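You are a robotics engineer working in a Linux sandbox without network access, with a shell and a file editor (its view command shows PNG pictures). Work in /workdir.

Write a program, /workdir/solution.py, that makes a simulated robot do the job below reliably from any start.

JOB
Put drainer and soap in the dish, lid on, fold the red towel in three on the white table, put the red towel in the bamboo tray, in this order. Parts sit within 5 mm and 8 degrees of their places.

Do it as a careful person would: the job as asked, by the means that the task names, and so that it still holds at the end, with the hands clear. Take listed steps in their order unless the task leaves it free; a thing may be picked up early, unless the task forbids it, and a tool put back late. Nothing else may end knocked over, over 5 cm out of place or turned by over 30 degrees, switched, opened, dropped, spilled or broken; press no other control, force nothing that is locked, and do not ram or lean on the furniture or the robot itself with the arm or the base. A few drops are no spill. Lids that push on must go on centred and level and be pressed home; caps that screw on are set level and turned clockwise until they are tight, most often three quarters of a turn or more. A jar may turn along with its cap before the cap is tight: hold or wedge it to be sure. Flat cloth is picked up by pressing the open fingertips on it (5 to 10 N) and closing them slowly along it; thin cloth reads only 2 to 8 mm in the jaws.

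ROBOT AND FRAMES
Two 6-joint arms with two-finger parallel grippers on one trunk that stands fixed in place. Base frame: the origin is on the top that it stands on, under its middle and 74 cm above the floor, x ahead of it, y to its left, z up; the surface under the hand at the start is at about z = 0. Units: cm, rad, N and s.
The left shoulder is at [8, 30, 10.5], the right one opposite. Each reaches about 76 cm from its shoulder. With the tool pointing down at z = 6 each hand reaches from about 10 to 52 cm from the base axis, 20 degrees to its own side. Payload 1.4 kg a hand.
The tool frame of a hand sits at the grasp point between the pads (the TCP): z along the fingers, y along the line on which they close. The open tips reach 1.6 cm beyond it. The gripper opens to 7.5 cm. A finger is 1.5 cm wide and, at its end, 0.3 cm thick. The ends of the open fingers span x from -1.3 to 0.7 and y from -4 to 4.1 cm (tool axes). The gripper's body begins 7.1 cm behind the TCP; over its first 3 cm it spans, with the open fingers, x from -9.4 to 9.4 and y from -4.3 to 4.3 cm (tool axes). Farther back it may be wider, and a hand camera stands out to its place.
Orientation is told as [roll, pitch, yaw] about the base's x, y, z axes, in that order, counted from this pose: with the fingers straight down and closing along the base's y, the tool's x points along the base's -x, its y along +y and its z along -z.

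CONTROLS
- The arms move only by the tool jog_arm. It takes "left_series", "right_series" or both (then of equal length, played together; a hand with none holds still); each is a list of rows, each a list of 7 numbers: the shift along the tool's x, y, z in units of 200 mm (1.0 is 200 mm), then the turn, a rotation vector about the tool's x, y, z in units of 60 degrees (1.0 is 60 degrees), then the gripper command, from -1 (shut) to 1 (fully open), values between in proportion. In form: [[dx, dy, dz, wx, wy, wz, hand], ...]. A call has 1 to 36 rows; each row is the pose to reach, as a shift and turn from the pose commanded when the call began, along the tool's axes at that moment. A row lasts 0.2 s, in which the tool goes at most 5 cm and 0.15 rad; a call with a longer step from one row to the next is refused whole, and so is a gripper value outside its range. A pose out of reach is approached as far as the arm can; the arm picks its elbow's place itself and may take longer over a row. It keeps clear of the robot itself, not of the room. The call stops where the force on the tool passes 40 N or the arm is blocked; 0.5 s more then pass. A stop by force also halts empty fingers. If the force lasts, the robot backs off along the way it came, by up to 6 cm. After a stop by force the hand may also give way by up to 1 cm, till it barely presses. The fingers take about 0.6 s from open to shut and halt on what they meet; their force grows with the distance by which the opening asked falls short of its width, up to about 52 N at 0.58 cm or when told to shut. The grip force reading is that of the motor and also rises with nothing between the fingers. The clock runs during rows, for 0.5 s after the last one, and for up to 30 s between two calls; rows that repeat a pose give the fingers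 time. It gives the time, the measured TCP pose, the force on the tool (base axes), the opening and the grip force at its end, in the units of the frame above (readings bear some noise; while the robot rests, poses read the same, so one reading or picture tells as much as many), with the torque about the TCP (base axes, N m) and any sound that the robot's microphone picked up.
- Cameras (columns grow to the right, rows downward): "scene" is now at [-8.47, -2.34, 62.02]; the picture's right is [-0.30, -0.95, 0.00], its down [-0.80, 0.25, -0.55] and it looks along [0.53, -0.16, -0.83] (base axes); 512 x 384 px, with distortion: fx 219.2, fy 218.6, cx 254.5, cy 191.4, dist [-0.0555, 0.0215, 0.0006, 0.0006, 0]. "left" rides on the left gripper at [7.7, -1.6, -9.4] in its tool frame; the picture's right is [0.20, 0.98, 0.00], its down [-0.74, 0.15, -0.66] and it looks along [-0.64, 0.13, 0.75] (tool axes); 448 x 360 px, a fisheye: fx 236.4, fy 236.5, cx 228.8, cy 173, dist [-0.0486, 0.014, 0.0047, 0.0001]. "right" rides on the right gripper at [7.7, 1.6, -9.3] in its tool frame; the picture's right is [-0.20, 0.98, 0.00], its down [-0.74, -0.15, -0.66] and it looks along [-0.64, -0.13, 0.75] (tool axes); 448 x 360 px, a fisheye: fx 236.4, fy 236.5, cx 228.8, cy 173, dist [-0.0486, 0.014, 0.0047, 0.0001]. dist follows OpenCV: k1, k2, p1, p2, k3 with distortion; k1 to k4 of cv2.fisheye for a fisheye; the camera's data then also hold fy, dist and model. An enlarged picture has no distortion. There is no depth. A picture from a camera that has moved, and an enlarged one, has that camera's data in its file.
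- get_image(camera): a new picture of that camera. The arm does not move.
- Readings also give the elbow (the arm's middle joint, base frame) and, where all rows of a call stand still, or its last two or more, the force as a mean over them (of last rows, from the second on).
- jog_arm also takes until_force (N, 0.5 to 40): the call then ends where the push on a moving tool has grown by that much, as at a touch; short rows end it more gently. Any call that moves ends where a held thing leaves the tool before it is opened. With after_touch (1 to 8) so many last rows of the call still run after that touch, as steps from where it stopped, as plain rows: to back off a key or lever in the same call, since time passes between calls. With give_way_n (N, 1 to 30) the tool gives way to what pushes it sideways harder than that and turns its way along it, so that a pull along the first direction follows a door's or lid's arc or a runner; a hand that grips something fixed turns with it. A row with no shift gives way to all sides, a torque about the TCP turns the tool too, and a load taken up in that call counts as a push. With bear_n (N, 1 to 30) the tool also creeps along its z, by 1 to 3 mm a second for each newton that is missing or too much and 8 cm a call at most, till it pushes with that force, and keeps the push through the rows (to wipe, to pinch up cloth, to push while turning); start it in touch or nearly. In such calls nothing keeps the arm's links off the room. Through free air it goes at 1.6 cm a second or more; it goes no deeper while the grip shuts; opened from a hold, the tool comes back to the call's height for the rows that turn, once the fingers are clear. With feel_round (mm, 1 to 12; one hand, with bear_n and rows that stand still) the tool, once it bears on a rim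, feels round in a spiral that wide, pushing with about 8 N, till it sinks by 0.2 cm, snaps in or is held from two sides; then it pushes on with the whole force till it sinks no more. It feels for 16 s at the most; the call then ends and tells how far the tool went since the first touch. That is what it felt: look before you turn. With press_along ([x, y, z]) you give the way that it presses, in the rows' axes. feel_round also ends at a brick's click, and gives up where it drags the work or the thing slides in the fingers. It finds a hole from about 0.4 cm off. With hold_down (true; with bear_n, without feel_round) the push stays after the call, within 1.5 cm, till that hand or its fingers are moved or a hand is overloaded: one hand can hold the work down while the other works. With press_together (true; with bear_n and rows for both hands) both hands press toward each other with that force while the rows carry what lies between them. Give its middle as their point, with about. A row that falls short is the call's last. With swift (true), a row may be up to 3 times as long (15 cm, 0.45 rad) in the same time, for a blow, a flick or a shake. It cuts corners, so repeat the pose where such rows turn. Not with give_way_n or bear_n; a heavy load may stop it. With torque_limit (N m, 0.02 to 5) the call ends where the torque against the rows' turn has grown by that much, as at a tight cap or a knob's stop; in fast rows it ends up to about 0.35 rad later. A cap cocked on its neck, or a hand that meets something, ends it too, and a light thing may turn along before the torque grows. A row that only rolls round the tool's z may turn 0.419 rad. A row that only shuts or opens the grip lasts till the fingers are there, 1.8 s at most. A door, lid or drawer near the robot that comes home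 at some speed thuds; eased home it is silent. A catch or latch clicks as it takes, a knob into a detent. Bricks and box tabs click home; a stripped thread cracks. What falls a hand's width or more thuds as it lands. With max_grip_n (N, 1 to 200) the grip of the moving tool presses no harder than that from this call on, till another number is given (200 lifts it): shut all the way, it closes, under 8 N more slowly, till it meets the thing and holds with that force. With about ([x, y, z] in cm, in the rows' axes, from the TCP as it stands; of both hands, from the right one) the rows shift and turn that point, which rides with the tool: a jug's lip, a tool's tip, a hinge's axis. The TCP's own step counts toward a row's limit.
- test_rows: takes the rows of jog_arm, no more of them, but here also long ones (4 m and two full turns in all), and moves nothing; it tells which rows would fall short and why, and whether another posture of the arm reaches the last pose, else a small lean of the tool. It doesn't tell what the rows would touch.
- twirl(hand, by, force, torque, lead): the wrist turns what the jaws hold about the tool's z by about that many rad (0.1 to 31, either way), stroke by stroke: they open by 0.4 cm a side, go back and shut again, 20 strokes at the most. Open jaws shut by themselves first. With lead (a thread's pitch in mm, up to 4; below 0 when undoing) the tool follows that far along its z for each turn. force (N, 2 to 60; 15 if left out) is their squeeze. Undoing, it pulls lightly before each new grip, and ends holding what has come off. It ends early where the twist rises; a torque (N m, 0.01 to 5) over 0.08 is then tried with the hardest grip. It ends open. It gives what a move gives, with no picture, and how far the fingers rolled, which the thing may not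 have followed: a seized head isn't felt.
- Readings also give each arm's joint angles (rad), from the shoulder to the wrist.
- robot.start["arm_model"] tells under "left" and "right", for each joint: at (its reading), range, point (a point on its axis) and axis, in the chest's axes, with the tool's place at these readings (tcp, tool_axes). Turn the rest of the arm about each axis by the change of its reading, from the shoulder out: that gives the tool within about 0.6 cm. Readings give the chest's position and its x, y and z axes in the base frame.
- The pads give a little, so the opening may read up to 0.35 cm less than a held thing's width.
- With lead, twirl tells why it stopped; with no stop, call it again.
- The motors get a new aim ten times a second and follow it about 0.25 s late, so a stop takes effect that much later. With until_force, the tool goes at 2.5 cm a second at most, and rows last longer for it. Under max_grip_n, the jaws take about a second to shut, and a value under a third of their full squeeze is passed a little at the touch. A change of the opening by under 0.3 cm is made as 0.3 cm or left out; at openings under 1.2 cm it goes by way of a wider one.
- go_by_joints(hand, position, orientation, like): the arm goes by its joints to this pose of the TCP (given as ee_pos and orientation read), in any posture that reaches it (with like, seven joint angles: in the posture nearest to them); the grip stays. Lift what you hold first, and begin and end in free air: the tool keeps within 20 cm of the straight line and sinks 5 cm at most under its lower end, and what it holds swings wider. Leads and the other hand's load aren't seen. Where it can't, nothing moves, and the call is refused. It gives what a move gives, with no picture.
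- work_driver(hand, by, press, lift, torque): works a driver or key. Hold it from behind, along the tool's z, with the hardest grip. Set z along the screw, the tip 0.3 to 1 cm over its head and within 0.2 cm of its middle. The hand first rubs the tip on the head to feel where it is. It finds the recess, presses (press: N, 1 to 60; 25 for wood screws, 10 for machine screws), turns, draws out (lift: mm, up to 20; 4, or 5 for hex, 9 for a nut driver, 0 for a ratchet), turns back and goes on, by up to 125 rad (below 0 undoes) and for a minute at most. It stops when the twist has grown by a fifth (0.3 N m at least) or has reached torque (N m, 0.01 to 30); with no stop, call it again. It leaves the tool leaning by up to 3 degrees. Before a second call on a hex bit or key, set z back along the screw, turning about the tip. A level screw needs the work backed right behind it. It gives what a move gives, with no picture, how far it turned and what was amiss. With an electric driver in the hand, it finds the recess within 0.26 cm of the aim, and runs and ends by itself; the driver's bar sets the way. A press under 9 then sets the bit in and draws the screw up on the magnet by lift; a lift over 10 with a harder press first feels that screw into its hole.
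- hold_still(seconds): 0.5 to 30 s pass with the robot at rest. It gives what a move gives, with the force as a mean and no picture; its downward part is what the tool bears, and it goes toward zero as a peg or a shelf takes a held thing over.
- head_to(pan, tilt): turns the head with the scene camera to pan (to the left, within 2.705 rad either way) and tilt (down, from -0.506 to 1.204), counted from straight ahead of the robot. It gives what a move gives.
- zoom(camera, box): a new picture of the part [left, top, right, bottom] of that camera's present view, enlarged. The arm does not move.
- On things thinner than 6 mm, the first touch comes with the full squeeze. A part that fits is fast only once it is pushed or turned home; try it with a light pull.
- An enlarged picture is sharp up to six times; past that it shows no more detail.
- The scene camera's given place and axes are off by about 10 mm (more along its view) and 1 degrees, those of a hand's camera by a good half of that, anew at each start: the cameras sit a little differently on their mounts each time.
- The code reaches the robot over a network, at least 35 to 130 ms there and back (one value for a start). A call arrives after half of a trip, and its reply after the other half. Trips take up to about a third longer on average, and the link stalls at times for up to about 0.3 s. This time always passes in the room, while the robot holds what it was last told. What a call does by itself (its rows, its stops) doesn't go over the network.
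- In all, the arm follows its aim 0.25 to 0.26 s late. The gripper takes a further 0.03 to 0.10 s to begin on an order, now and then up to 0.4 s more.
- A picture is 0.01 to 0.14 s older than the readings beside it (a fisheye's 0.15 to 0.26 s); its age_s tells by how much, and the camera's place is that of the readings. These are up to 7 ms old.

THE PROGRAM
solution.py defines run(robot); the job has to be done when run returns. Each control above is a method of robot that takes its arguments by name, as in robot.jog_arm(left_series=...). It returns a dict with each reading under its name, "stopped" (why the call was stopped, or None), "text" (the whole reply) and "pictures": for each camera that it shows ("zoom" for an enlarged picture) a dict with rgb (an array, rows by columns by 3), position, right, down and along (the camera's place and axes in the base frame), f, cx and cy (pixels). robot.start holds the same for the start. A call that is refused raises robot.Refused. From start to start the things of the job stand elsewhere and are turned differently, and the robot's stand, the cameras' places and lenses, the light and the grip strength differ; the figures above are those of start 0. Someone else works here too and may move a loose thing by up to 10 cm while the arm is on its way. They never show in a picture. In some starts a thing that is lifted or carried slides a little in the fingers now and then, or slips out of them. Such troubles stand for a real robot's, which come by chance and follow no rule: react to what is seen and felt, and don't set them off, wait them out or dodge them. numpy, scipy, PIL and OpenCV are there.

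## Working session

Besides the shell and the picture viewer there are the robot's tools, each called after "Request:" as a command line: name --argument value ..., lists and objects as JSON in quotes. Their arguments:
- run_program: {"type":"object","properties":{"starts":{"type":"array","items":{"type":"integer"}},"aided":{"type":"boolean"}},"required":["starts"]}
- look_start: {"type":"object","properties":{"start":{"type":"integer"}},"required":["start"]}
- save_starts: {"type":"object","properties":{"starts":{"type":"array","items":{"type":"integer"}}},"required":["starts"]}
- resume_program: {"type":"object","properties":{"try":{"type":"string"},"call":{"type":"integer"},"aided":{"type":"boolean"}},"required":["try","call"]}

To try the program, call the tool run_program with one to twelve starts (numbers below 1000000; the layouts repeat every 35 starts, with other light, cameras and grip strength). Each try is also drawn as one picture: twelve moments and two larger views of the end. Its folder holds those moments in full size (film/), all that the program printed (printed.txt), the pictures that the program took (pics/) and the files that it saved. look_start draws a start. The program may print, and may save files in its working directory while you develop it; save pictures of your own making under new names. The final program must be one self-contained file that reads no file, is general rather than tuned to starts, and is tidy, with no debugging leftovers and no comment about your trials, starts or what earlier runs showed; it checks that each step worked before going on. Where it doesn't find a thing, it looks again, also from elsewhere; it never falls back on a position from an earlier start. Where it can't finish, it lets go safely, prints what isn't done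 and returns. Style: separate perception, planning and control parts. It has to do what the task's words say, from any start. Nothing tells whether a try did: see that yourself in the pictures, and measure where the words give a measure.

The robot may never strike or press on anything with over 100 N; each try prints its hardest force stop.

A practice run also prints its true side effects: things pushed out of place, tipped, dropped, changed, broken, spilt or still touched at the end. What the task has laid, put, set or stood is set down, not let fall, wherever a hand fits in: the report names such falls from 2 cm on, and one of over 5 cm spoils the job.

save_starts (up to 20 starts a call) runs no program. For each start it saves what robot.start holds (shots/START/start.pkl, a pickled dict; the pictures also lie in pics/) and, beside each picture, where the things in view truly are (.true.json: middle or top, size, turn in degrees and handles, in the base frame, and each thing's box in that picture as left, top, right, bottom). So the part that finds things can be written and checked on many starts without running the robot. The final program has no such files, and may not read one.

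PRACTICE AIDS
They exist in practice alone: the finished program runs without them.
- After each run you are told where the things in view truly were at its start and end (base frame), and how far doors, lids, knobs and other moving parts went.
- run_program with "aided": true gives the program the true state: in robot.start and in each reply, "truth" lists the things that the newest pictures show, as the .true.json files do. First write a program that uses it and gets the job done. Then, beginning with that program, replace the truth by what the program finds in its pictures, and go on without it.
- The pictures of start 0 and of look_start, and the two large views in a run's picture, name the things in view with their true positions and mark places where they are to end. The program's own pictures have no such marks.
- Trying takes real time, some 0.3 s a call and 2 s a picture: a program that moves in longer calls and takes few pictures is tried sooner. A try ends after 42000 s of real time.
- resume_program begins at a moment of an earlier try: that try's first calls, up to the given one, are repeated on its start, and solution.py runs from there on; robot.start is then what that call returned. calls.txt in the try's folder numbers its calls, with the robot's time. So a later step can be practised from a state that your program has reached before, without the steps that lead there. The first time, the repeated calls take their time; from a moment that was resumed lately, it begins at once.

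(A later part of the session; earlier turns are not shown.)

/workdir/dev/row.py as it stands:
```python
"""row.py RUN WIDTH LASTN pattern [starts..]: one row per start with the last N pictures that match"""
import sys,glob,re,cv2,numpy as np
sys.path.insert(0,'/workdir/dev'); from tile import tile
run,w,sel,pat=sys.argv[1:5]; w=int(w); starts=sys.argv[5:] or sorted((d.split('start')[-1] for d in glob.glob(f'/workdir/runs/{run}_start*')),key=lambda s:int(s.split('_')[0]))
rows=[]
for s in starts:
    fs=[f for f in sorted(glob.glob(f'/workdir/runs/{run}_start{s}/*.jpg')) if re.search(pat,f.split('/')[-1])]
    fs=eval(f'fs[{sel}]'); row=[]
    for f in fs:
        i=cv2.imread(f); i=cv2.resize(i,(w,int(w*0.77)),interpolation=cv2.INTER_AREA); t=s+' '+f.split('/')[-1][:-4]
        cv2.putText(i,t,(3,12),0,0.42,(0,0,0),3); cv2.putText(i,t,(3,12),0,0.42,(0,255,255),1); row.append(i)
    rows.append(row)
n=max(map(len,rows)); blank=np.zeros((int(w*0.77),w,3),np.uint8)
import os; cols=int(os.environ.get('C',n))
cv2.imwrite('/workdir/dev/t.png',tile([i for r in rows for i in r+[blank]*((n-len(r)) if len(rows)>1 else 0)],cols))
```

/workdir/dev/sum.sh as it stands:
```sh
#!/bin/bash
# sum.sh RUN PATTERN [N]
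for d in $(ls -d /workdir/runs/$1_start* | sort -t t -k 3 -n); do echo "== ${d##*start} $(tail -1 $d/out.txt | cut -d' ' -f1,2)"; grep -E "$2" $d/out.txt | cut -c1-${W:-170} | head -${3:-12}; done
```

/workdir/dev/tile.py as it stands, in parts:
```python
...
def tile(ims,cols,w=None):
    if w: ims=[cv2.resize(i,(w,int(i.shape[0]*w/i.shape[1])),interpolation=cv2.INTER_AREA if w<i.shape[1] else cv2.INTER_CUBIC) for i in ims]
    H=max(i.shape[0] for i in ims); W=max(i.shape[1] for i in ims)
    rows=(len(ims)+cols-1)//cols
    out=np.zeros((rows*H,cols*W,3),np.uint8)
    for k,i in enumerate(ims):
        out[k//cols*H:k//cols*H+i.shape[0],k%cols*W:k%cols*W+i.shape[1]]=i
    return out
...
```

Request:
run_program --starts '[38,41,46,48,49,50,51,53,60,63,65,42]' --aided true

```text
start 38: the program ran to its end; ended at 294 s after 230 calls; force stops 0; side effects: none; picture: runs/024_start38/film.png
truly, at the start (base frame, cm): teal soap dish middle [30.4, -19.6, 0.7], turned 174.0 degrees; slatted soap drainer middle [43.7, -16.0, 0.7], turned 56.0 degrees; purple soap bar middle [50.6, -0.8, 1.0], turned -154.0 degrees; teal china lid middle [48.5, -35.7, 3.2], turned 175.0 degrees; red towel middle [35.9, 7.8, 2.0], its own corners [[48.0, 16.0, 0.9], [32.0, 13.4, 0.3], [16.5, 4.5, 2.7], [43.4, -2.6, 0.3]], 29% lying open; white table top [24.8, 5.7, 0.0], turned 89.0 degrees; bamboo tray inside top [37.3, 33.7, 0.6], turned 97.0 degrees; bamboo tray middle [37.3, 33.7, 1.4], turned 97.0 degrees
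truly, at the end (base frame, cm): teal soap dish middle [30.4, -19.1, 0.7], turned 173.0 degrees; teal china lid middle [30.6, -19.0, 3.7], turned 173.0 degrees; red towel middle [38.3, 36.2, 2.0], its own corners [[50.5, 43.0, 2.5], [23.7, 38.8, 1.3], [37.1, 29.2, 0.9], [53.8, 43.0, 2.4]], 36% lying open; white table top [24.8, 5.7, 0.0], turned 89.0 degrees; bamboo tray inside top [37.3, 33.7, 0.6], turned 97.0 degrees

start 41: the program ran to its end; ended at 344 s after 302 calls; force stops 0; side effects: none; picture: runs/024_start41/film.png
truly, at the start (base frame, cm): teal soap dish middle [23.3, -24.7, 0.7], turned 15.0 degrees; slatted soap drainer middle [37.9, -11.5, 0.7], turned -37.0 degrees; purple soap bar middle [50.6, 2.7, 1.0], turned 177.0 degrees; teal china lid middle [19.2, -0.2, 3.2], turned 144.0 degrees; red towel middle [32.6, 15.6, 1.9], its own corners [[47.0, 16.3, 0.9], [33.4, 22.8, 0.3], [13.4, 22.6, 0.3], [31.3, 3.1, 0.3]], 31% lying open; white table top [25.2, 21.0, 0.0], turned 59.0 degrees; bamboo tray inside top [43.1, 44.3, 0.6], turned 58.0 degrees; bamboo tray middle [43.1, 44.3, 1.4], turned 58.0 degrees
truly, at the end (base frame, cm): teal soap dish middle [22.9, -29.1, 0.7], turned 10.0 degrees; teal china lid middle [23.1, -29.2, 3.7], turned -170.0 degrees; red towel middle [44.8, 42.2, 1.8], its own corners [[61.0, 42.1, 0.9], [38.8, 55.3, 1.4], [31.1, 42.2, 0.9], [52.1, 28.5, 0.9]], 33% lying open; white table top [25.2, 21.0, 0.0], turned 59.0 degrees; bamboo tray inside top [43.1, 44.3, 0.6], turned 58.0 degrees

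start 46: the program ran to its end; ended at 600 s after 463 calls; force stops 0; side effects: none; picture: runs/024_start46/film.png
truly, at the start (base frame, cm): teal soap dish middle [34.6, -25.5, 0.7], turned 72.0 degrees; slatted soap drainer middle [49.2, -49.5, 0.7], turned -12.0 degrees; purple soap bar middle [45.3, -29.5, 1.0], turned -122.0 degrees; teal china lid middle [28.7, -46.7, 3.2], turned 32.0 degrees; red towel middle [35.5, -2.6, 2.0], its own corners [[44.3, 8.5, 0.7], [30.2, 1.8, 0.3], [24.2, -3.8, 3.5], [45.8, -10.3, 0.3]], 28% lying open; white table top [29.1, -3.2, 0.0], turned 84.0 degrees; bamboo tray inside top [37.8, 25.1, 0.6], turned 81.0 degrees; bamboo tray middle [37.8, 25.1, 1.4], turned 81.0 degrees; succulent middle [-5.5, -60.7, 5.3], turned 84.0 degrees
truly, at the end (base frame, cm): teal soap dish middle [34.6, -25.5, 0.7], turned 72.0 degrees; teal china lid middle [34.8, -25.6, 3.7], turned 72.0 degrees; red towel middle [38.9, 26.3, 1.8], its own corners [[24.6, 32.8, 0.9], [48.9, 31.0, 0.9], [51.6, 15.6, 2.5], [23.4, 21.7, 1.3]], 35% lying open; white table top [29.1, -3.2, 0.0], turned 84.0 degrees; bamboo tray inside top [37.8, 25.1, 0.6], turned 81.0 degrees; bamboo tray middle [37.8, 25.1, 1.4], turned 81.0 degrees

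start 48: the program ran to its end; ended at 290 s after 245 calls; force stops 0; side effects: none; picture: runs/024_start48/film.png
truly, at the start (base frame, cm): teal soap dish middle [40.8, -10.2, 0.7], turned 46.0 degrees; slatted soap drainer middle [23.8, -20.0, 0.7], turned -139.0 degrees; purple soap bar middle [31.1, -2.5, 1.0], turned 8.0 degrees; teal china lid middle [24.4, 5.7, 3.2], turned -136.0 degrees; red towel middle [41.0, 24.7, 2.0], its own corners [[53.4, 22.7, 1.7], [41.3, 29.7, 0.3], [22.2, 31.5, 0.3], [39.2, 12.3, 0.5]], 31% lying open; white table top [33.5, 28.7, 0.0], turned 54.0 degrees; bamboo tray inside top [53.1, 50.0, 0.6], turned 34.0 degrees; bamboo tray middle [53.1, 50.0, 1.4], turned 34.0 degrees
truly, at the end (base frame, cm): teal soap dish middle [40.8, -10.1, 0.7], turned 45.0 degrees; teal china lid middle [41.1, -10.1, 3.7], turned -135.0 degrees; red towel middle [52.5, 51.3, 1.6], its own corners [[64.3, 41.9, 2.9], [49.9, 67.4, 0.9], [42.4, 60.7, 0.9], [54.2, 35.0, 1.2]], 37% lying open; white table top [33.5, 28.7, 0.0], turned 54.0 degrees; bamboo tray inside top [53.1, 50.0, 0.6], turned 34.0 degrees

start 49: the program ran to its end; ended at 279 s after 229 calls; force stops 0; side effects: none; picture: runs/024_start49/film.png
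truly, at the start (base frame, cm): teal soap dish middle [30.6, -2.9, 0.7], turned -41.0 degrees; slatted soap drainer middle [23.9, -24.2, 0.7], turned -176.0 degrees; purple soap bar middle [37.5, -14.3, 1.0], turned 139.0 degrees; teal china lid middle [10.6, 6.8, 3.2], turned -64.0 degrees; red towel middle [49.3, 19.3, 2.0], its own corners [[61.2, 23.9, 0.3], [48.6, 26.5, 0.3], [40.8, 25.8, 2.6], [51.7, 6.0, 0.3]], 27% lying open; white table top [41.8, 23.9, 0.0], turned 36.0 degrees; bamboo tray inside top [66.5, 40.6, 0.6], turned 29.0 degrees; bamboo tray middle [66.5, 40.6, 1.4], turned 29.0 degrees
truly, at the end (base frame, cm): teal soap dish middle [30.6, -2.9, 0.7], turned -41.0 degrees; teal china lid middle [30.6, -2.8, 3.7], turned -41.0 degrees; red towel middle [65.4, 41.1, 1.7], its own corners [[78.7, 37.9, 3.0], [59.3, 55.9, 0.9], [51.7, 44.5, 0.9], [74.1, 27.0, 0.9]], 36% lying open; white table top [41.8, 23.9, 0.0], turned 36.0 degrees; bamboo tray inside top [66.5, 40.7, 0.6], turned 29.0 degrees

start 50: the program ran to its end; ended at 1022 s after 933 calls; force stops 0; side effects: none; picture: runs/024_start50/film.png
truly, at the start (base frame, cm): teal soap dish middle [33.1, -3.9, 0.7], turned 49.0 degrees; slatted soap drainer middle [33.8, -18.1, 0.7], turned -114.0 degrees; purple soap bar middle [19.1, 7.4, 1.0], turned 137.0 degrees; teal china lid middle [17.1, -12.9, 3.2], turned -118.0 degrees; red towel middle [41.1, 22.0, 2.0], its own corners [[55.2, 18.4, 0.8], [43.4, 28.8, 0.3], [26.9, 34.8, 4.1], [38.3, 9.1, 0.3]], 29% lying open; white table top [36.2, 25.1, 0.0], turned 46.0 degrees; bamboo tray middle [62.5, 46.9, 1.4], turned 65.0 degrees
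truly, at the end (base frame, cm): teal soap dish middle [33.1, -4.1, 0.7], turned 52.0 degrees; teal china lid middle [32.2, -3.2, 4.9], turned -128.0 degrees; red towel middle [41.1, 22.0, 2.0], its own corners [[55.2, 18.4, 0.8], [43.4, 28.8, 0.3], [26.9, 34.8, 4.1], [38.3, 9.1, 0.3]], 29% lying open; white table top [36.2, 25.1, 0.0], turned 46.0 degrees; bamboo tray inside top [62.5, 46.9, 0.6], turned 65.0 degrees

start 51: the program ran to its end; ended at 197 s after 111 calls; force stops 0; side effects: none; picture: runs/024_start51/film.png
truly, at the start (base frame, cm): teal soap dish middle [52.3, -30.6, 0.7], turned -28.0 degrees; slatted soap drainer middle [53.8, -47.9, 0.7], turned 170.0 degrees; purple soap bar middle [37.4, -28.9, 1.0], turned 54.0 degrees; teal china lid middle [19.3, -42.3, 3.2], turned -130.0 degrees; red towel middle [39.3, -2.5, 1.9], its own corners [[53.2, 2.3, 0.6], [37.6, 4.6, 0.4], [19.8, -0.4, 2.4], [43.8, -15.2, 0.3]], 30% lying open; white table top [30.2, -5.4, 0.0], turned 92.0 degrees; bamboo tray inside top [39.8, 25.7, 0.6], turned 77.0 degrees; bamboo tray middle [39.8, 25.7, 1.4], turned 77.0 degrees; succulent middle [4.3, -67.3, 5.3], turned 92.0 degrees
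truly, at the end (base frame, cm): teal soap dish middle [52.3, -30.5, 0.7], turned -28.0 degrees; slatted soap drainer middle [52.6, -38.8, 0.7], turned 157.0 degrees; purple soap bar middle [37.4, -28.9, 1.0], turned 54.0 degrees; teal china lid middle [19.3, -42.3, 3.2], turned -130.0 degrees; red towel middle [39.3, -2.5, 1.9], its own corners [[53.2, 2.3, 0.6], [37.6, 4.6, 0.4], [19.8, -0.4, 2.4], [43.8, -15.2, 0.3]], 30% lying open; white table top [30.2, -5.4, 0.0], turned 92.0 degrees; bamboo tray inside top [39.8, 25.7, 0.6], turned 77.0 degrees; bamboo tray middle [39.8, 25.7, 1.4], turned 77.0 degrees

start 53: the program ran to its end; ended at 301 s after 252 calls; force stops 0; side effects: none; picture: runs/024_start53/film.png
truly, at the start (base frame, cm): teal soap dish middle [18.1, 5.5, 0.7], turned -46.0 degrees; slatted soap drainer middle [27.9, -25.8, 0.7], turned -3.0 degrees; purple soap bar middle [34.7, -7.1, 1.0], turned 20.0 degrees; teal china lid middle [15.6, -14.8, 3.2], turned 23.0 degrees; red towel middle [42.0, 17.7, 1.9], its own corners [[54.4, 25.1, 0.5], [39.0, 24.3, 0.3], [31.1, 19.7, 2.8], [49.9, 6.6, 0.3]], 29% lying open; white table top [29.5, 22.6, 0.0], turned 56.0 degrees; bamboo tray inside top [54.7, 51.1, 0.6], turned 65.0 degrees; bamboo tray middle [54.7, 51.1, 1.4], turned 65.0 degrees
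truly, at the end (base frame, cm): teal soap dish middle [18.1, 5.5, 0.7], turned -46.0 degrees; teal china lid middle [18.1, 5.7, 3.7], turned -46.0 degrees; red towel middle [55.2, 51.9, 1.6], its own corners [[70.6, 56.3, 3.1], [43.9, 64.0, 0.9], [40.4, 47.4, 0.9], [69.8, 43.1, 1.0]], 37% lying open; white table top [29.5, 22.6, 0.0], turned 56.0 degrees; bamboo tray inside top [54.7, 51.1, 0.6], turned 65.0 degrees

start 60: the program ran to its end; ended at 488 s after 386 calls; force stops 0; side effects: none; picture: runs/024_start60/film.png
truly, at the start (base frame, cm): teal soap dish middle [40.1, -33.0, 0.7], turned -32.0 degrees; slatted soap drainer middle [50.9, -3.3, 0.7], turned -68.0 degrees; purple soap bar middle [40.4, -15.5, 1.0], turned -3.0 degrees; teal china lid middle [23.5, -23.4, 3.2], turned -118.0 degrees; red towel middle [36.5, 8.3, 1.9], its own corners [[47.4, 16.9, 0.3], [32.1, 13.7, 0.3], [26.8, 10.2, 3.6], [44.5, -2.5, 0.3]], 28% lying open; white table top [26.9, 9.5, 0.0], turned 84.0 degrees; bamboo tray inside top [39.4, 36.4, 0.6], turned 84.0 degrees; bamboo tray middle [39.4, 36.4, 1.4], turned 84.0 degrees
truly, at the end (base frame, cm): teal soap dish middle [40.2, -33.0, 0.7], turned -32.0 degrees; teal china lid middle [40.3, -33.2, 3.7], turned 148.0 degrees; red towel middle [38.0, 34.7, 1.9], its own corners [[51.4, 41.4, 0.9], [23.0, 43.7, 0.9], [23.8, 28.4, 0.9], [48.0, 31.1, 0.9]], 37% lying open; white table top [26.9, 9.5, 0.0], turned 84.0 degrees; bamboo tray inside top [39.4, 36.4, 0.6], turned 84.0 degrees; bamboo tray middle [39.4, 36.4, 1.4], turned 84.0 degrees

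start 63: the program ran to its end; ended at 345 s after 282 calls; force stops 0; side effects: none; picture: runs/024_start63/film.png
truly, at the start (base frame, cm): teal soap dish middle [23.2, -22.3, 0.7], turned 86.0 degrees; slatted soap drainer middle [33.8, -9.9, 0.7], turned 153.0 degrees; purple soap bar middle [15.5, 3.0, 1.0], turned -143.0 degrees; teal china lid middle [12.3, -8.9, 3.2], turned 68.0 degrees; red towel middle [38.9, 11.1, 2.0], its own corners [[53.1, 12.9, 1.2], [38.3, 18.2, 0.3], [30.9, 18.2, 3.1], [39.3, -2.3, 0.3]], 27% lying open; white table top [26.3, 22.7, 0.0], turned 58.0 degrees; bamboo tray inside top [47.0, 55.8, 0.6], turned 71.0 degrees; bamboo tray middle [47.0, 55.8, 1.4], turned 71.0 degrees
truly, at the end (base frame, cm): teal soap dish middle [23.2, -22.3, 0.7], turned 86.0 degrees; teal china lid middle [23.2, -22.5, 3.7], turned 87.0 degrees; red towel middle [47.1, 55.1, 1.7], its own corners [[59.5, 58.4, 2.7], [35.9, 63.5, 1.0], [35.4, 52.6, 0.9], [63.8, 49.9, 3.3]], 37% lying open; white table top [26.3, 22.7, 0.0], turned 58.0 degrees; bamboo tray inside top [47.0, 55.8, 0.6], turned 71.0 degrees

start 65: the program ran to its end; ended at 309 s after 265 calls; force stops 0; side effects: none; picture: runs/024_start65/film.png
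truly, at the start (base frame, cm): teal soap dish middle [33.6, -38.5, 0.7], turned 44.0 degrees; slatted soap drainer middle [53.8, -10.3, 0.7], turned -162.0 degrees; purple soap bar middle [36.0, -23.5, 1.0], turned -100.0 degrees; teal china lid middle [17.7, -7.0, 3.2], turned -51.0 degrees; red towel middle [33.1, 7.8, 2.0], its own corners [[44.3, 17.0, 0.4], [28.8, 13.4, 0.3], [13.8, 2.6, 2.3], [41.9, -1.9, 0.3]], 29% lying open; white table top [27.6, 9.5, 0.0], turned 84.0 degrees; bamboo tray inside top [37.6, 50.0, 0.6], turned 82.0 degrees; bamboo tray middle [37.6, 50.0, 1.4], turned 82.0 degrees
truly, at the end (base frame, cm): teal soap dish middle [33.6, -38.5, 0.7], turned 44.0 degrees; teal china lid middle [33.8, -38.4, 3.7], turned -136.0 degrees; red towel middle [36.8, 50.5, 1.8], its own corners [[53.2, 53.2, 3.2], [26.9, 59.8, 2.1], [24.1, 47.3, 0.9], [45.4, 45.0, 0.9]], 34% lying open; white table top [27.6, 9.5, 0.0], turned 84.0 degrees; bamboo tray inside top [37.6, 50.0, 0.6], turned 82.0 degrees

start 42: the program ran to its end; ended at 317 s after 258 calls; force stops 0; side effects: none; picture: runs/024_start42/film.png
truly, at the start (base frame, cm): teal soap dish middle [39.5, -22.0, 0.7], turned 25.0 degrees; slatted soap drainer middle [41.2, -43.0, 0.7], turned 160.0 degrees; purple soap bar middle [53.1, -18.9, 1.0], turned 2.0 degrees; teal china lid middle [21.5, -33.6, 3.2], turned -57.0 degrees; red towel middle [34.9, -0.7, 2.0], its own corners [[47.7, 5.5, 1.0], [32.0, 5.6, 0.3], [24.2, 4.8, 2.4], [38.8, -12.7, 0.3]], 26% lying open; white table top [30.5, -0.2, 0.0], turned 87.0 degrees; bamboo tray inside top [38.9, 30.7, 0.6], turned 80.0 degrees; bamboo tray middle [38.9, 30.7, 1.4], turned 80.0 degrees
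truly, at the end (base frame, cm): teal soap dish middle [39.5, -22.0, 0.7], turned 25.0 degrees; teal china lid middle [39.7, -22.0, 3.7], turned 25.0 degrees; red towel middle [39.5, 31.4, 1.5], its own corners [[26.1, 24.4, 1.7], [54.3, 24.9, 2.2], [54.4, 34.6, 0.9], [26.7, 39.9, 0.9]], 36% lying open; white table top [30.5, -0.2, 0.0], turned 87.0 degrees; bamboo tray inside top [38.9, 30.7, 0.6], turned 80.0 degrees; bamboo tray middle [38.9, 30.7, 1.4], turned 80.0 degrees
```

```bash
cd /workdir/dev && W=175 ./sum.sh 024 "PARTS|VARIANT| M |FAILED|CRASH" 8; for s in 46 50 51 60 41; do echo == $s; grep -E "failed" ../runs/024_start$s/out.txt | cut -d' ' -f3- | uniq -c | head; done
```

```text
== 38 230 292s/1071
89 85s/190 PARTS [[-0.20,-0.02,0.65,2.00,0],[0.14,-0.29,1.95,0.00,0],[-0.19,-0.12,0.55,0.00,0]]
159 192s/617 VARIANT [0,0,0]
160 192s/618 M fold bottom [[-7.92,-15.85],[-8.89,13.98]] top [[6.85,-14.93],[7.91,13.62]] len 29.85 28.57 0.36 2.70
183 224s/752 M table side -1 bottom [[-4.86,-13.51],[-6.82,14.36]] top [[6.36,-15.46],[7.33,13.49]] len 27.93 28.96 0.35 3.20
206 256s/906 M table side 1 bottom [[-4.29,-16.5],[-1.24,4.34]] top [[8.76,-14.79],[7.28,13.2]] len 21.06 28.03 0.30 4.50
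230 292s/1071 M tray side 1 bottom [[7.34,-17.57],[-4.5,0.57]] top [[7.71,-14.29],[6.54,12.82]] len 21.66 27.13 0.36 5.70
== 41 302 343s/1074
174 162s/299 PARTS [[-0.28,0.15,0.65,0.00,0],[0.00,0.00,1.95,-2.00,0],[0.18,-0.13,0.55,0.00,0]]
245 268s/720 VARIANT [2.50,0,0.15]
246 268s/721 M fold bottom [[-8.71,-15.41],[-9.1,14.11]] top [[7.27,-16.01],[4.05,12.89]] len 29.53 29.08 0.37 3.80
269 298s/861 M table side -1 bottom [[-9.38,-14.01],[-5.56,14.77]] top [[5.84,-17.09],[9.2,11.4]] len 29.03 28.69 0.36 2.50
302 343s/1074 M tray side -1 bottom [[-9.31,-15.91],[-8.66,9.15]] top [[6.94,-16.36],[6.54,9.47]] len 25.07 25.83 0.33 4.90
== 42 258 316s/1238
99 86s/184 PARTS [[-0.04,-0.09,0.65,-1.00,0],[0.18,-0.08,1.95,-1.00,0],[0.18,-0.08,0.55,0.00,0]]
169 197s/656 VARIANT [3.30,0,0.10]
170 197s/656 M fold bottom [[-7.87,-16.02],[-8.44,13.46]] top [[6.83,-15.31],[6.44,13.67]] len 29.49 28.98 0.37 3.90
193 229s/789 M table side -1 bottom [[-8.08,-14.6],[-6.37,8.47]] top [[5.89,-12.92],[2.67,16.07]] len 23.13 29.17 0.33 3.40
234 281s/1067 M table side 1 bottom [[-5.59,-10.2],[-4.43,11.68]] top [[9.8,-4.2],[2.68,16.17]] len 21.91 21.58 0.29 5.80
258 316s/1238 M tray side -1 bottom [[-6.78,-13.73],[-6.51,14.47]] top [[8.58,-11.55],[3.05,16.1]] len 28.20 28.20 0.36 3.30
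== 46 463 599s/2168
176 157s/277 PARTS [[0.00,0.00,0.65,-1.00,0],[0.10,0.03,1.95,-1.00,0],[-0.03,-0.22,0.55,0.00,0]]
363 473s/1615 VARIANT [4,0,0.24]
364 473s/1616 M fold bottom [[-7.26,-16.58],[-8.84,13.12]] top [[9.34,-13.85],[9.18,14.21]] len 29.74 28.06 0.38 3.80
388 506s/1769 M table side -1 bottom [[-7.35,-14.3],[-4.57,13.25]] top [[1.26,-10.88],[10.49,15.36]] len 27.68 27.82 0.32 4.10
421 547s/1978 M table side 1 bottom [[-3.15,-13.16],[-10.22,14.82]] top [[9.04,-8.96],[5.06,20.27]] len 28.86 29.50 0.37 4.30
463 599s/2168 M tray side -1 bottom [[-5.58,-14.22],[-7.67,10.06]] top [[5.57,-13.64],[7.11,15.17]] len 24.37 28.85 0.35 4.00
== 48 245 289s/1059
96 83s/166 PARTS [[-0.07,-0.21,0.65,-1.00,0],[-0.21,-0.07,1.95,0.00,0],[0.21,-0.21,0.55,0.00,0]]
166 184s/542 VARIANT [0,0.35,0]
167 184s/543 M fold bottom [[-8.01,-16.31],[-8.76,13.45]] top [[6.41,-15.67],[8.15,13.34]] len 29.77 29.06 0.37 2.60
190 216s/707 M table side 1 bottom [[-9.19,-11.04],[-9.68,14.6]] top [[6.43,-13.02],[8.25,13.86]] len 25.65 26.95 0.34 3.60
222 257s/924 M table side -1 bottom [[-4.99,-16.79],[-7.53,7.7]] top [[8.89,-15.59],[2.77,10.62]] len 24.63 26.92 0.33 4.40
245 289s/1059 M tray side 1 bottom [[-7.7,-13.08],[-3.26,14.85]] top [[4.53,-12.94],[6.69,16.26]] len 28.28 29.28 0.37 3.90
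== 49 229 278s/1004
103 95s/178 PARTS [[0.01,0.14,0.65,0.00,0],[0.22,0.06,1.95,0.00,0],[-0.07,0.08,0.55,0.00,0]]
173 202s/591 VARIANT [2.50,0.30,0.15]
174 202s/592 M fold bottom [[-8.78,-15.01],[-7.81,14.38]] top [[5.82,-14.94],[4.8,14.38]] len 29.40 29.34 0.35 3.40
197 234s/755 M table side 1 bottom [[-2.83,-12.01],[-6.96,10.66]] top [[7.45,-13.47],[7.18,13.34]] len 23.04 26.81 0.34 4.70
229 278s/1004 M tray side 1 bottom [[-0.77,-15.65],[-11.66,10.6]] top [[8.6,-8.43],[0.56,16.79]] len 28.43 26.46 0.36 4.50
== 50 
933 1022s/2152 FAILED ceback (most recent call last):
    F, towel = to_stack(robot); fold_yaw, sides = F.yaw, (1, -1); note('VARIANT', variant)
    Assembly(place).run(); note('PARTS', [truth_error(s) for s in Assembly.ORDER])
== 51 
111 29s/540 FAILED Traceback (most recent call last):
    F, towel = to_stack(robot); fold_yaw, sides = F.yaw, (1, -1); note('VARIANT', variant)
    Assembly(place).run(); note('PARTS', [truth_error(s) for s in Assembly.ORDER])
== 53 252 300s/1124
103 92s/172 PARTS [[-0.14,-0.14,0.65,0.00,0],[-0.14,-0.14,1.95,0.00,0],[-0.14,0.14,0.55,0.00,0]]
173 198s/619 VARIANT [2.50,0,0.15]
174 198s/620 M fold bottom [[-8.46,-15.18],[-9.4,14.24]] top [[6.79,-14.19],[7.28,13.99]] len 29.44 28.19 0.35 3.90
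197 228s/777 M table side 1 bottom [[-1.59,-14.66],[-10.85,13.36]] top [[8.06,-13.89],[6.28,14.76]] len 29.52 28.70 0.35 4.20
229 267s/973 M table side -1 bottom [[-6.42,-16.33],[-10.71,11.61]] top [[9.26,-13.55],[6.1,15.72]] len 28.27 29.44 0.37 2.30
252 300s/1124 M tray side 1 bottom [[-1.02,-17.02],[-9.68,11.4]] top [[11.26,-12.11],[6.82,15.32]] len 29.71 27.79 0.37 3.70
== 60 386 487s/1822
144 134s/299 PARTS [[0.05,-0.08,0.65,0.00,0],[-0.07,0.31,1.95,0.00,0],[0.19,-0.12,0.55,0.00,0]]
271 341s/1152 VARIANT [4,0,0.24]
272 341s/1153 M fold bottom [[-7.96,-13.77],[-7.96,16.04]] top [[4.73,-13.78],[6.08,14.88]] len 29.81 28.69 0.36 2.80
304 379s/1329 M table side -1 bottom [[-4.42,-8.82],[-1.89,18.37]] top [[2.29,-13.56],[10.99,13.34]] len 27.30 28.28 0.38 3.70
345 435s/1575 M table side 1 bottom [[-1.92,-13.39],[-9.0,14.08]] top [[11.37,-9.31],[5.35,13.66]] len 28.36 23.75 0.37 4.20
386 487s/1822 M tray side 1 bottom [[-4.46,-9.13],[-9.58,14.67]] top [[6.13,-11.48],[5.56,17.01]] len 24.35 28.49 0.37 4.70
== 63 282 344s/1203
133 128s/250 PARTS [[-0.12,0.29,0.65,1.00,0],[-0.13,0.49,1.95,-1.00,0],[-0.20,-0.01,0.55,1.00,0]]
203 236s/680 VARIANT [0,0.35,0]
204 236s/681 M fold bottom [[-8.02,-16.35],[-8.82,13.22]] top [[6.93,-14.18],[7.54,14.44]] len 29.59 28.63 0.37 2.60
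227 269s/839 M table side -1 bottom [[-4.65,-14.99],[-7.77,10.92]] top [[7.18,-12.74],[4.99,14.78]] len 26.10 27.61 0.34 4.80
259 310s/1041 M table side 1 bottom [[-5.05,-10.79],[-5.62,14.22]] top [[5.87,-9.49],[5.6,16.62]] len 25.01 26.10 0.37 3.70
282 344s/1203 M tray side 1 bottom [[-0.25,-17.75],[-6.86,10.0]] top [[6.41,-10.94],[3.61,13.05]] len 28.53 24.14 0.37 5.30
== 65 265 308s/1118
116 105s/215 PARTS [[-0.14,-0.14,0.65,0.00,0],[-0.14,0.14,1.95,0.00,0],[0.21,-0.07,0.55,0.00,0]]
186 205s/617 VARIANT [2.50,0.30,0.15]
187 205s/618 M fold bottom [[-8.43,-14.94],[-9.44,14.71]] top [[7.61,-14.72],[7.96,14.05]] len 29.67 28.77 0.38 2.80
210 235s/760 M table side 1 bottom [[-5.13,-11.61],[-8.7,14.36]] top [[3.63,-14.76],[8.02,11.79]] len 26.22 26.91 0.30 4.50
242 274s/974 M table side -1 bottom [[-5.85,-14.95],[-5.34,14.01]] top [[3.39,-16.74],[6.04,9.97]] len 28.97 26.84 0.33 5.20
265 308s/1118 M tray side 1 bottom [[-4.11,-8.32],[-4.66,13.1]] top [[5.05,-14.96],[8.1,11.98]] len 21.42 27.12 0.34 4.80
== 46
      2 failed the lid is not where it should be
      1 failed the fingers did not close on the lid
      2 failed the lid is not where it should be
      2 failed the towel's lower edge does not lie straight
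== 50
      1 failed the lid cannot be lined up
      1 failed carrying the lid was cut short
      3 failed no hand can move the soap
      5 failed no hand can move the drainer
== 51
      1 failed carrying the drainer was cut short
     13 failed no hand can move the drainer
== 60
      1 failed the towel has slipped or caught
== 41
      1 failed the drainer has slipped
      1 failed the drainer is not where it should be
      1 failed the dish is not where it should be
```

```bash
cd /workdir && python3 dev/row.py 024 215 -6: "towel" 38 41 46 48 49 53 60 63 65 42
```

```text
(no output)
```

View /workdir/dev/t.png

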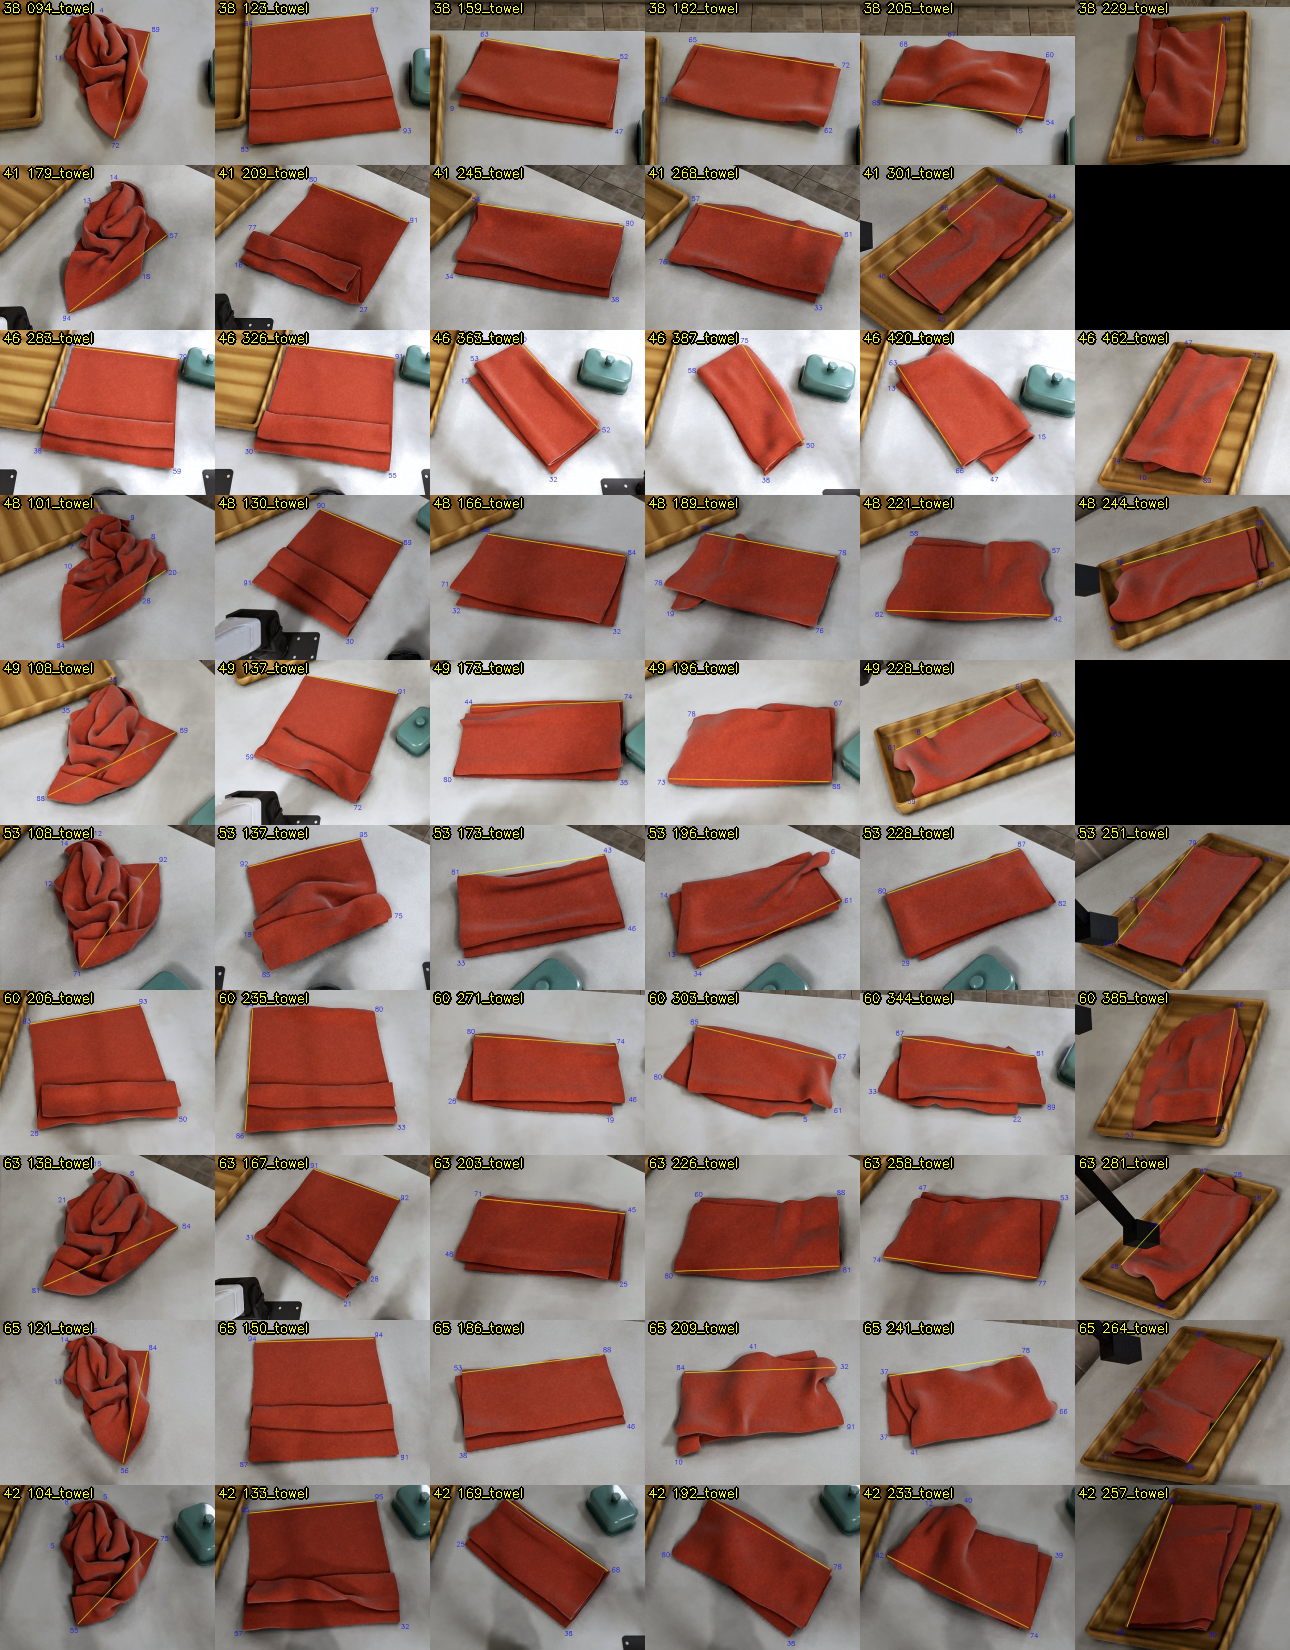

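```bash
cd /workdir && ls runs/024_start38/*.jpg | tail -24 | xargs -n1 basename | tr '\n' ' '; python3 - <<'EOF'
import glob,re,cv2,sys
sys.path.insert(0,'/workdir/dev'); from tile import tile
ims=[]
for s,first in ((38,160),(48,167),(49,174),(42,170),(65,187)):
    fs=[f for f in sorted(glob.glob(f'/workdir/runs/024_start{s}/*.jpg')) if int(f.split('/')[-1][:3])>first][:6]
    for f in fs[1:5]:
        i=cv2.resize(cv2.imread(f),(360,277),interpolation=cv2.INTER_AREA); cv2.putText(i,f'{s} '+f.split('/')[-1][:-4],(3,12),0,0.42,(0,255,255),1); ims.append(i)
cv2.imwrite('/workdir/dev/t.png',tile(ims,4))
EOF
```

```text
143_leg.jpg 147_leg.jpg 149_leg.jpg 151_released_left.jpg 152_released_right.jpg 159_towel.jpg 167_pressed_right.jpg 170_lifted_right.jpg 172_leg.jpg 174_leg.jpg 176_released_right.jpg 182_towel.jpg 190_pressed_left.jpg 193_lifted_left.jpg 195_leg.jpg 197_leg.jpg 199_released_left.jpg 205_towel.jpg 213_pressed_left.jpg 216_lifted_left.jpg 219_leg.jpg 221_leg.jpg 223_released_left.jpg 229_towel.jpg 
```

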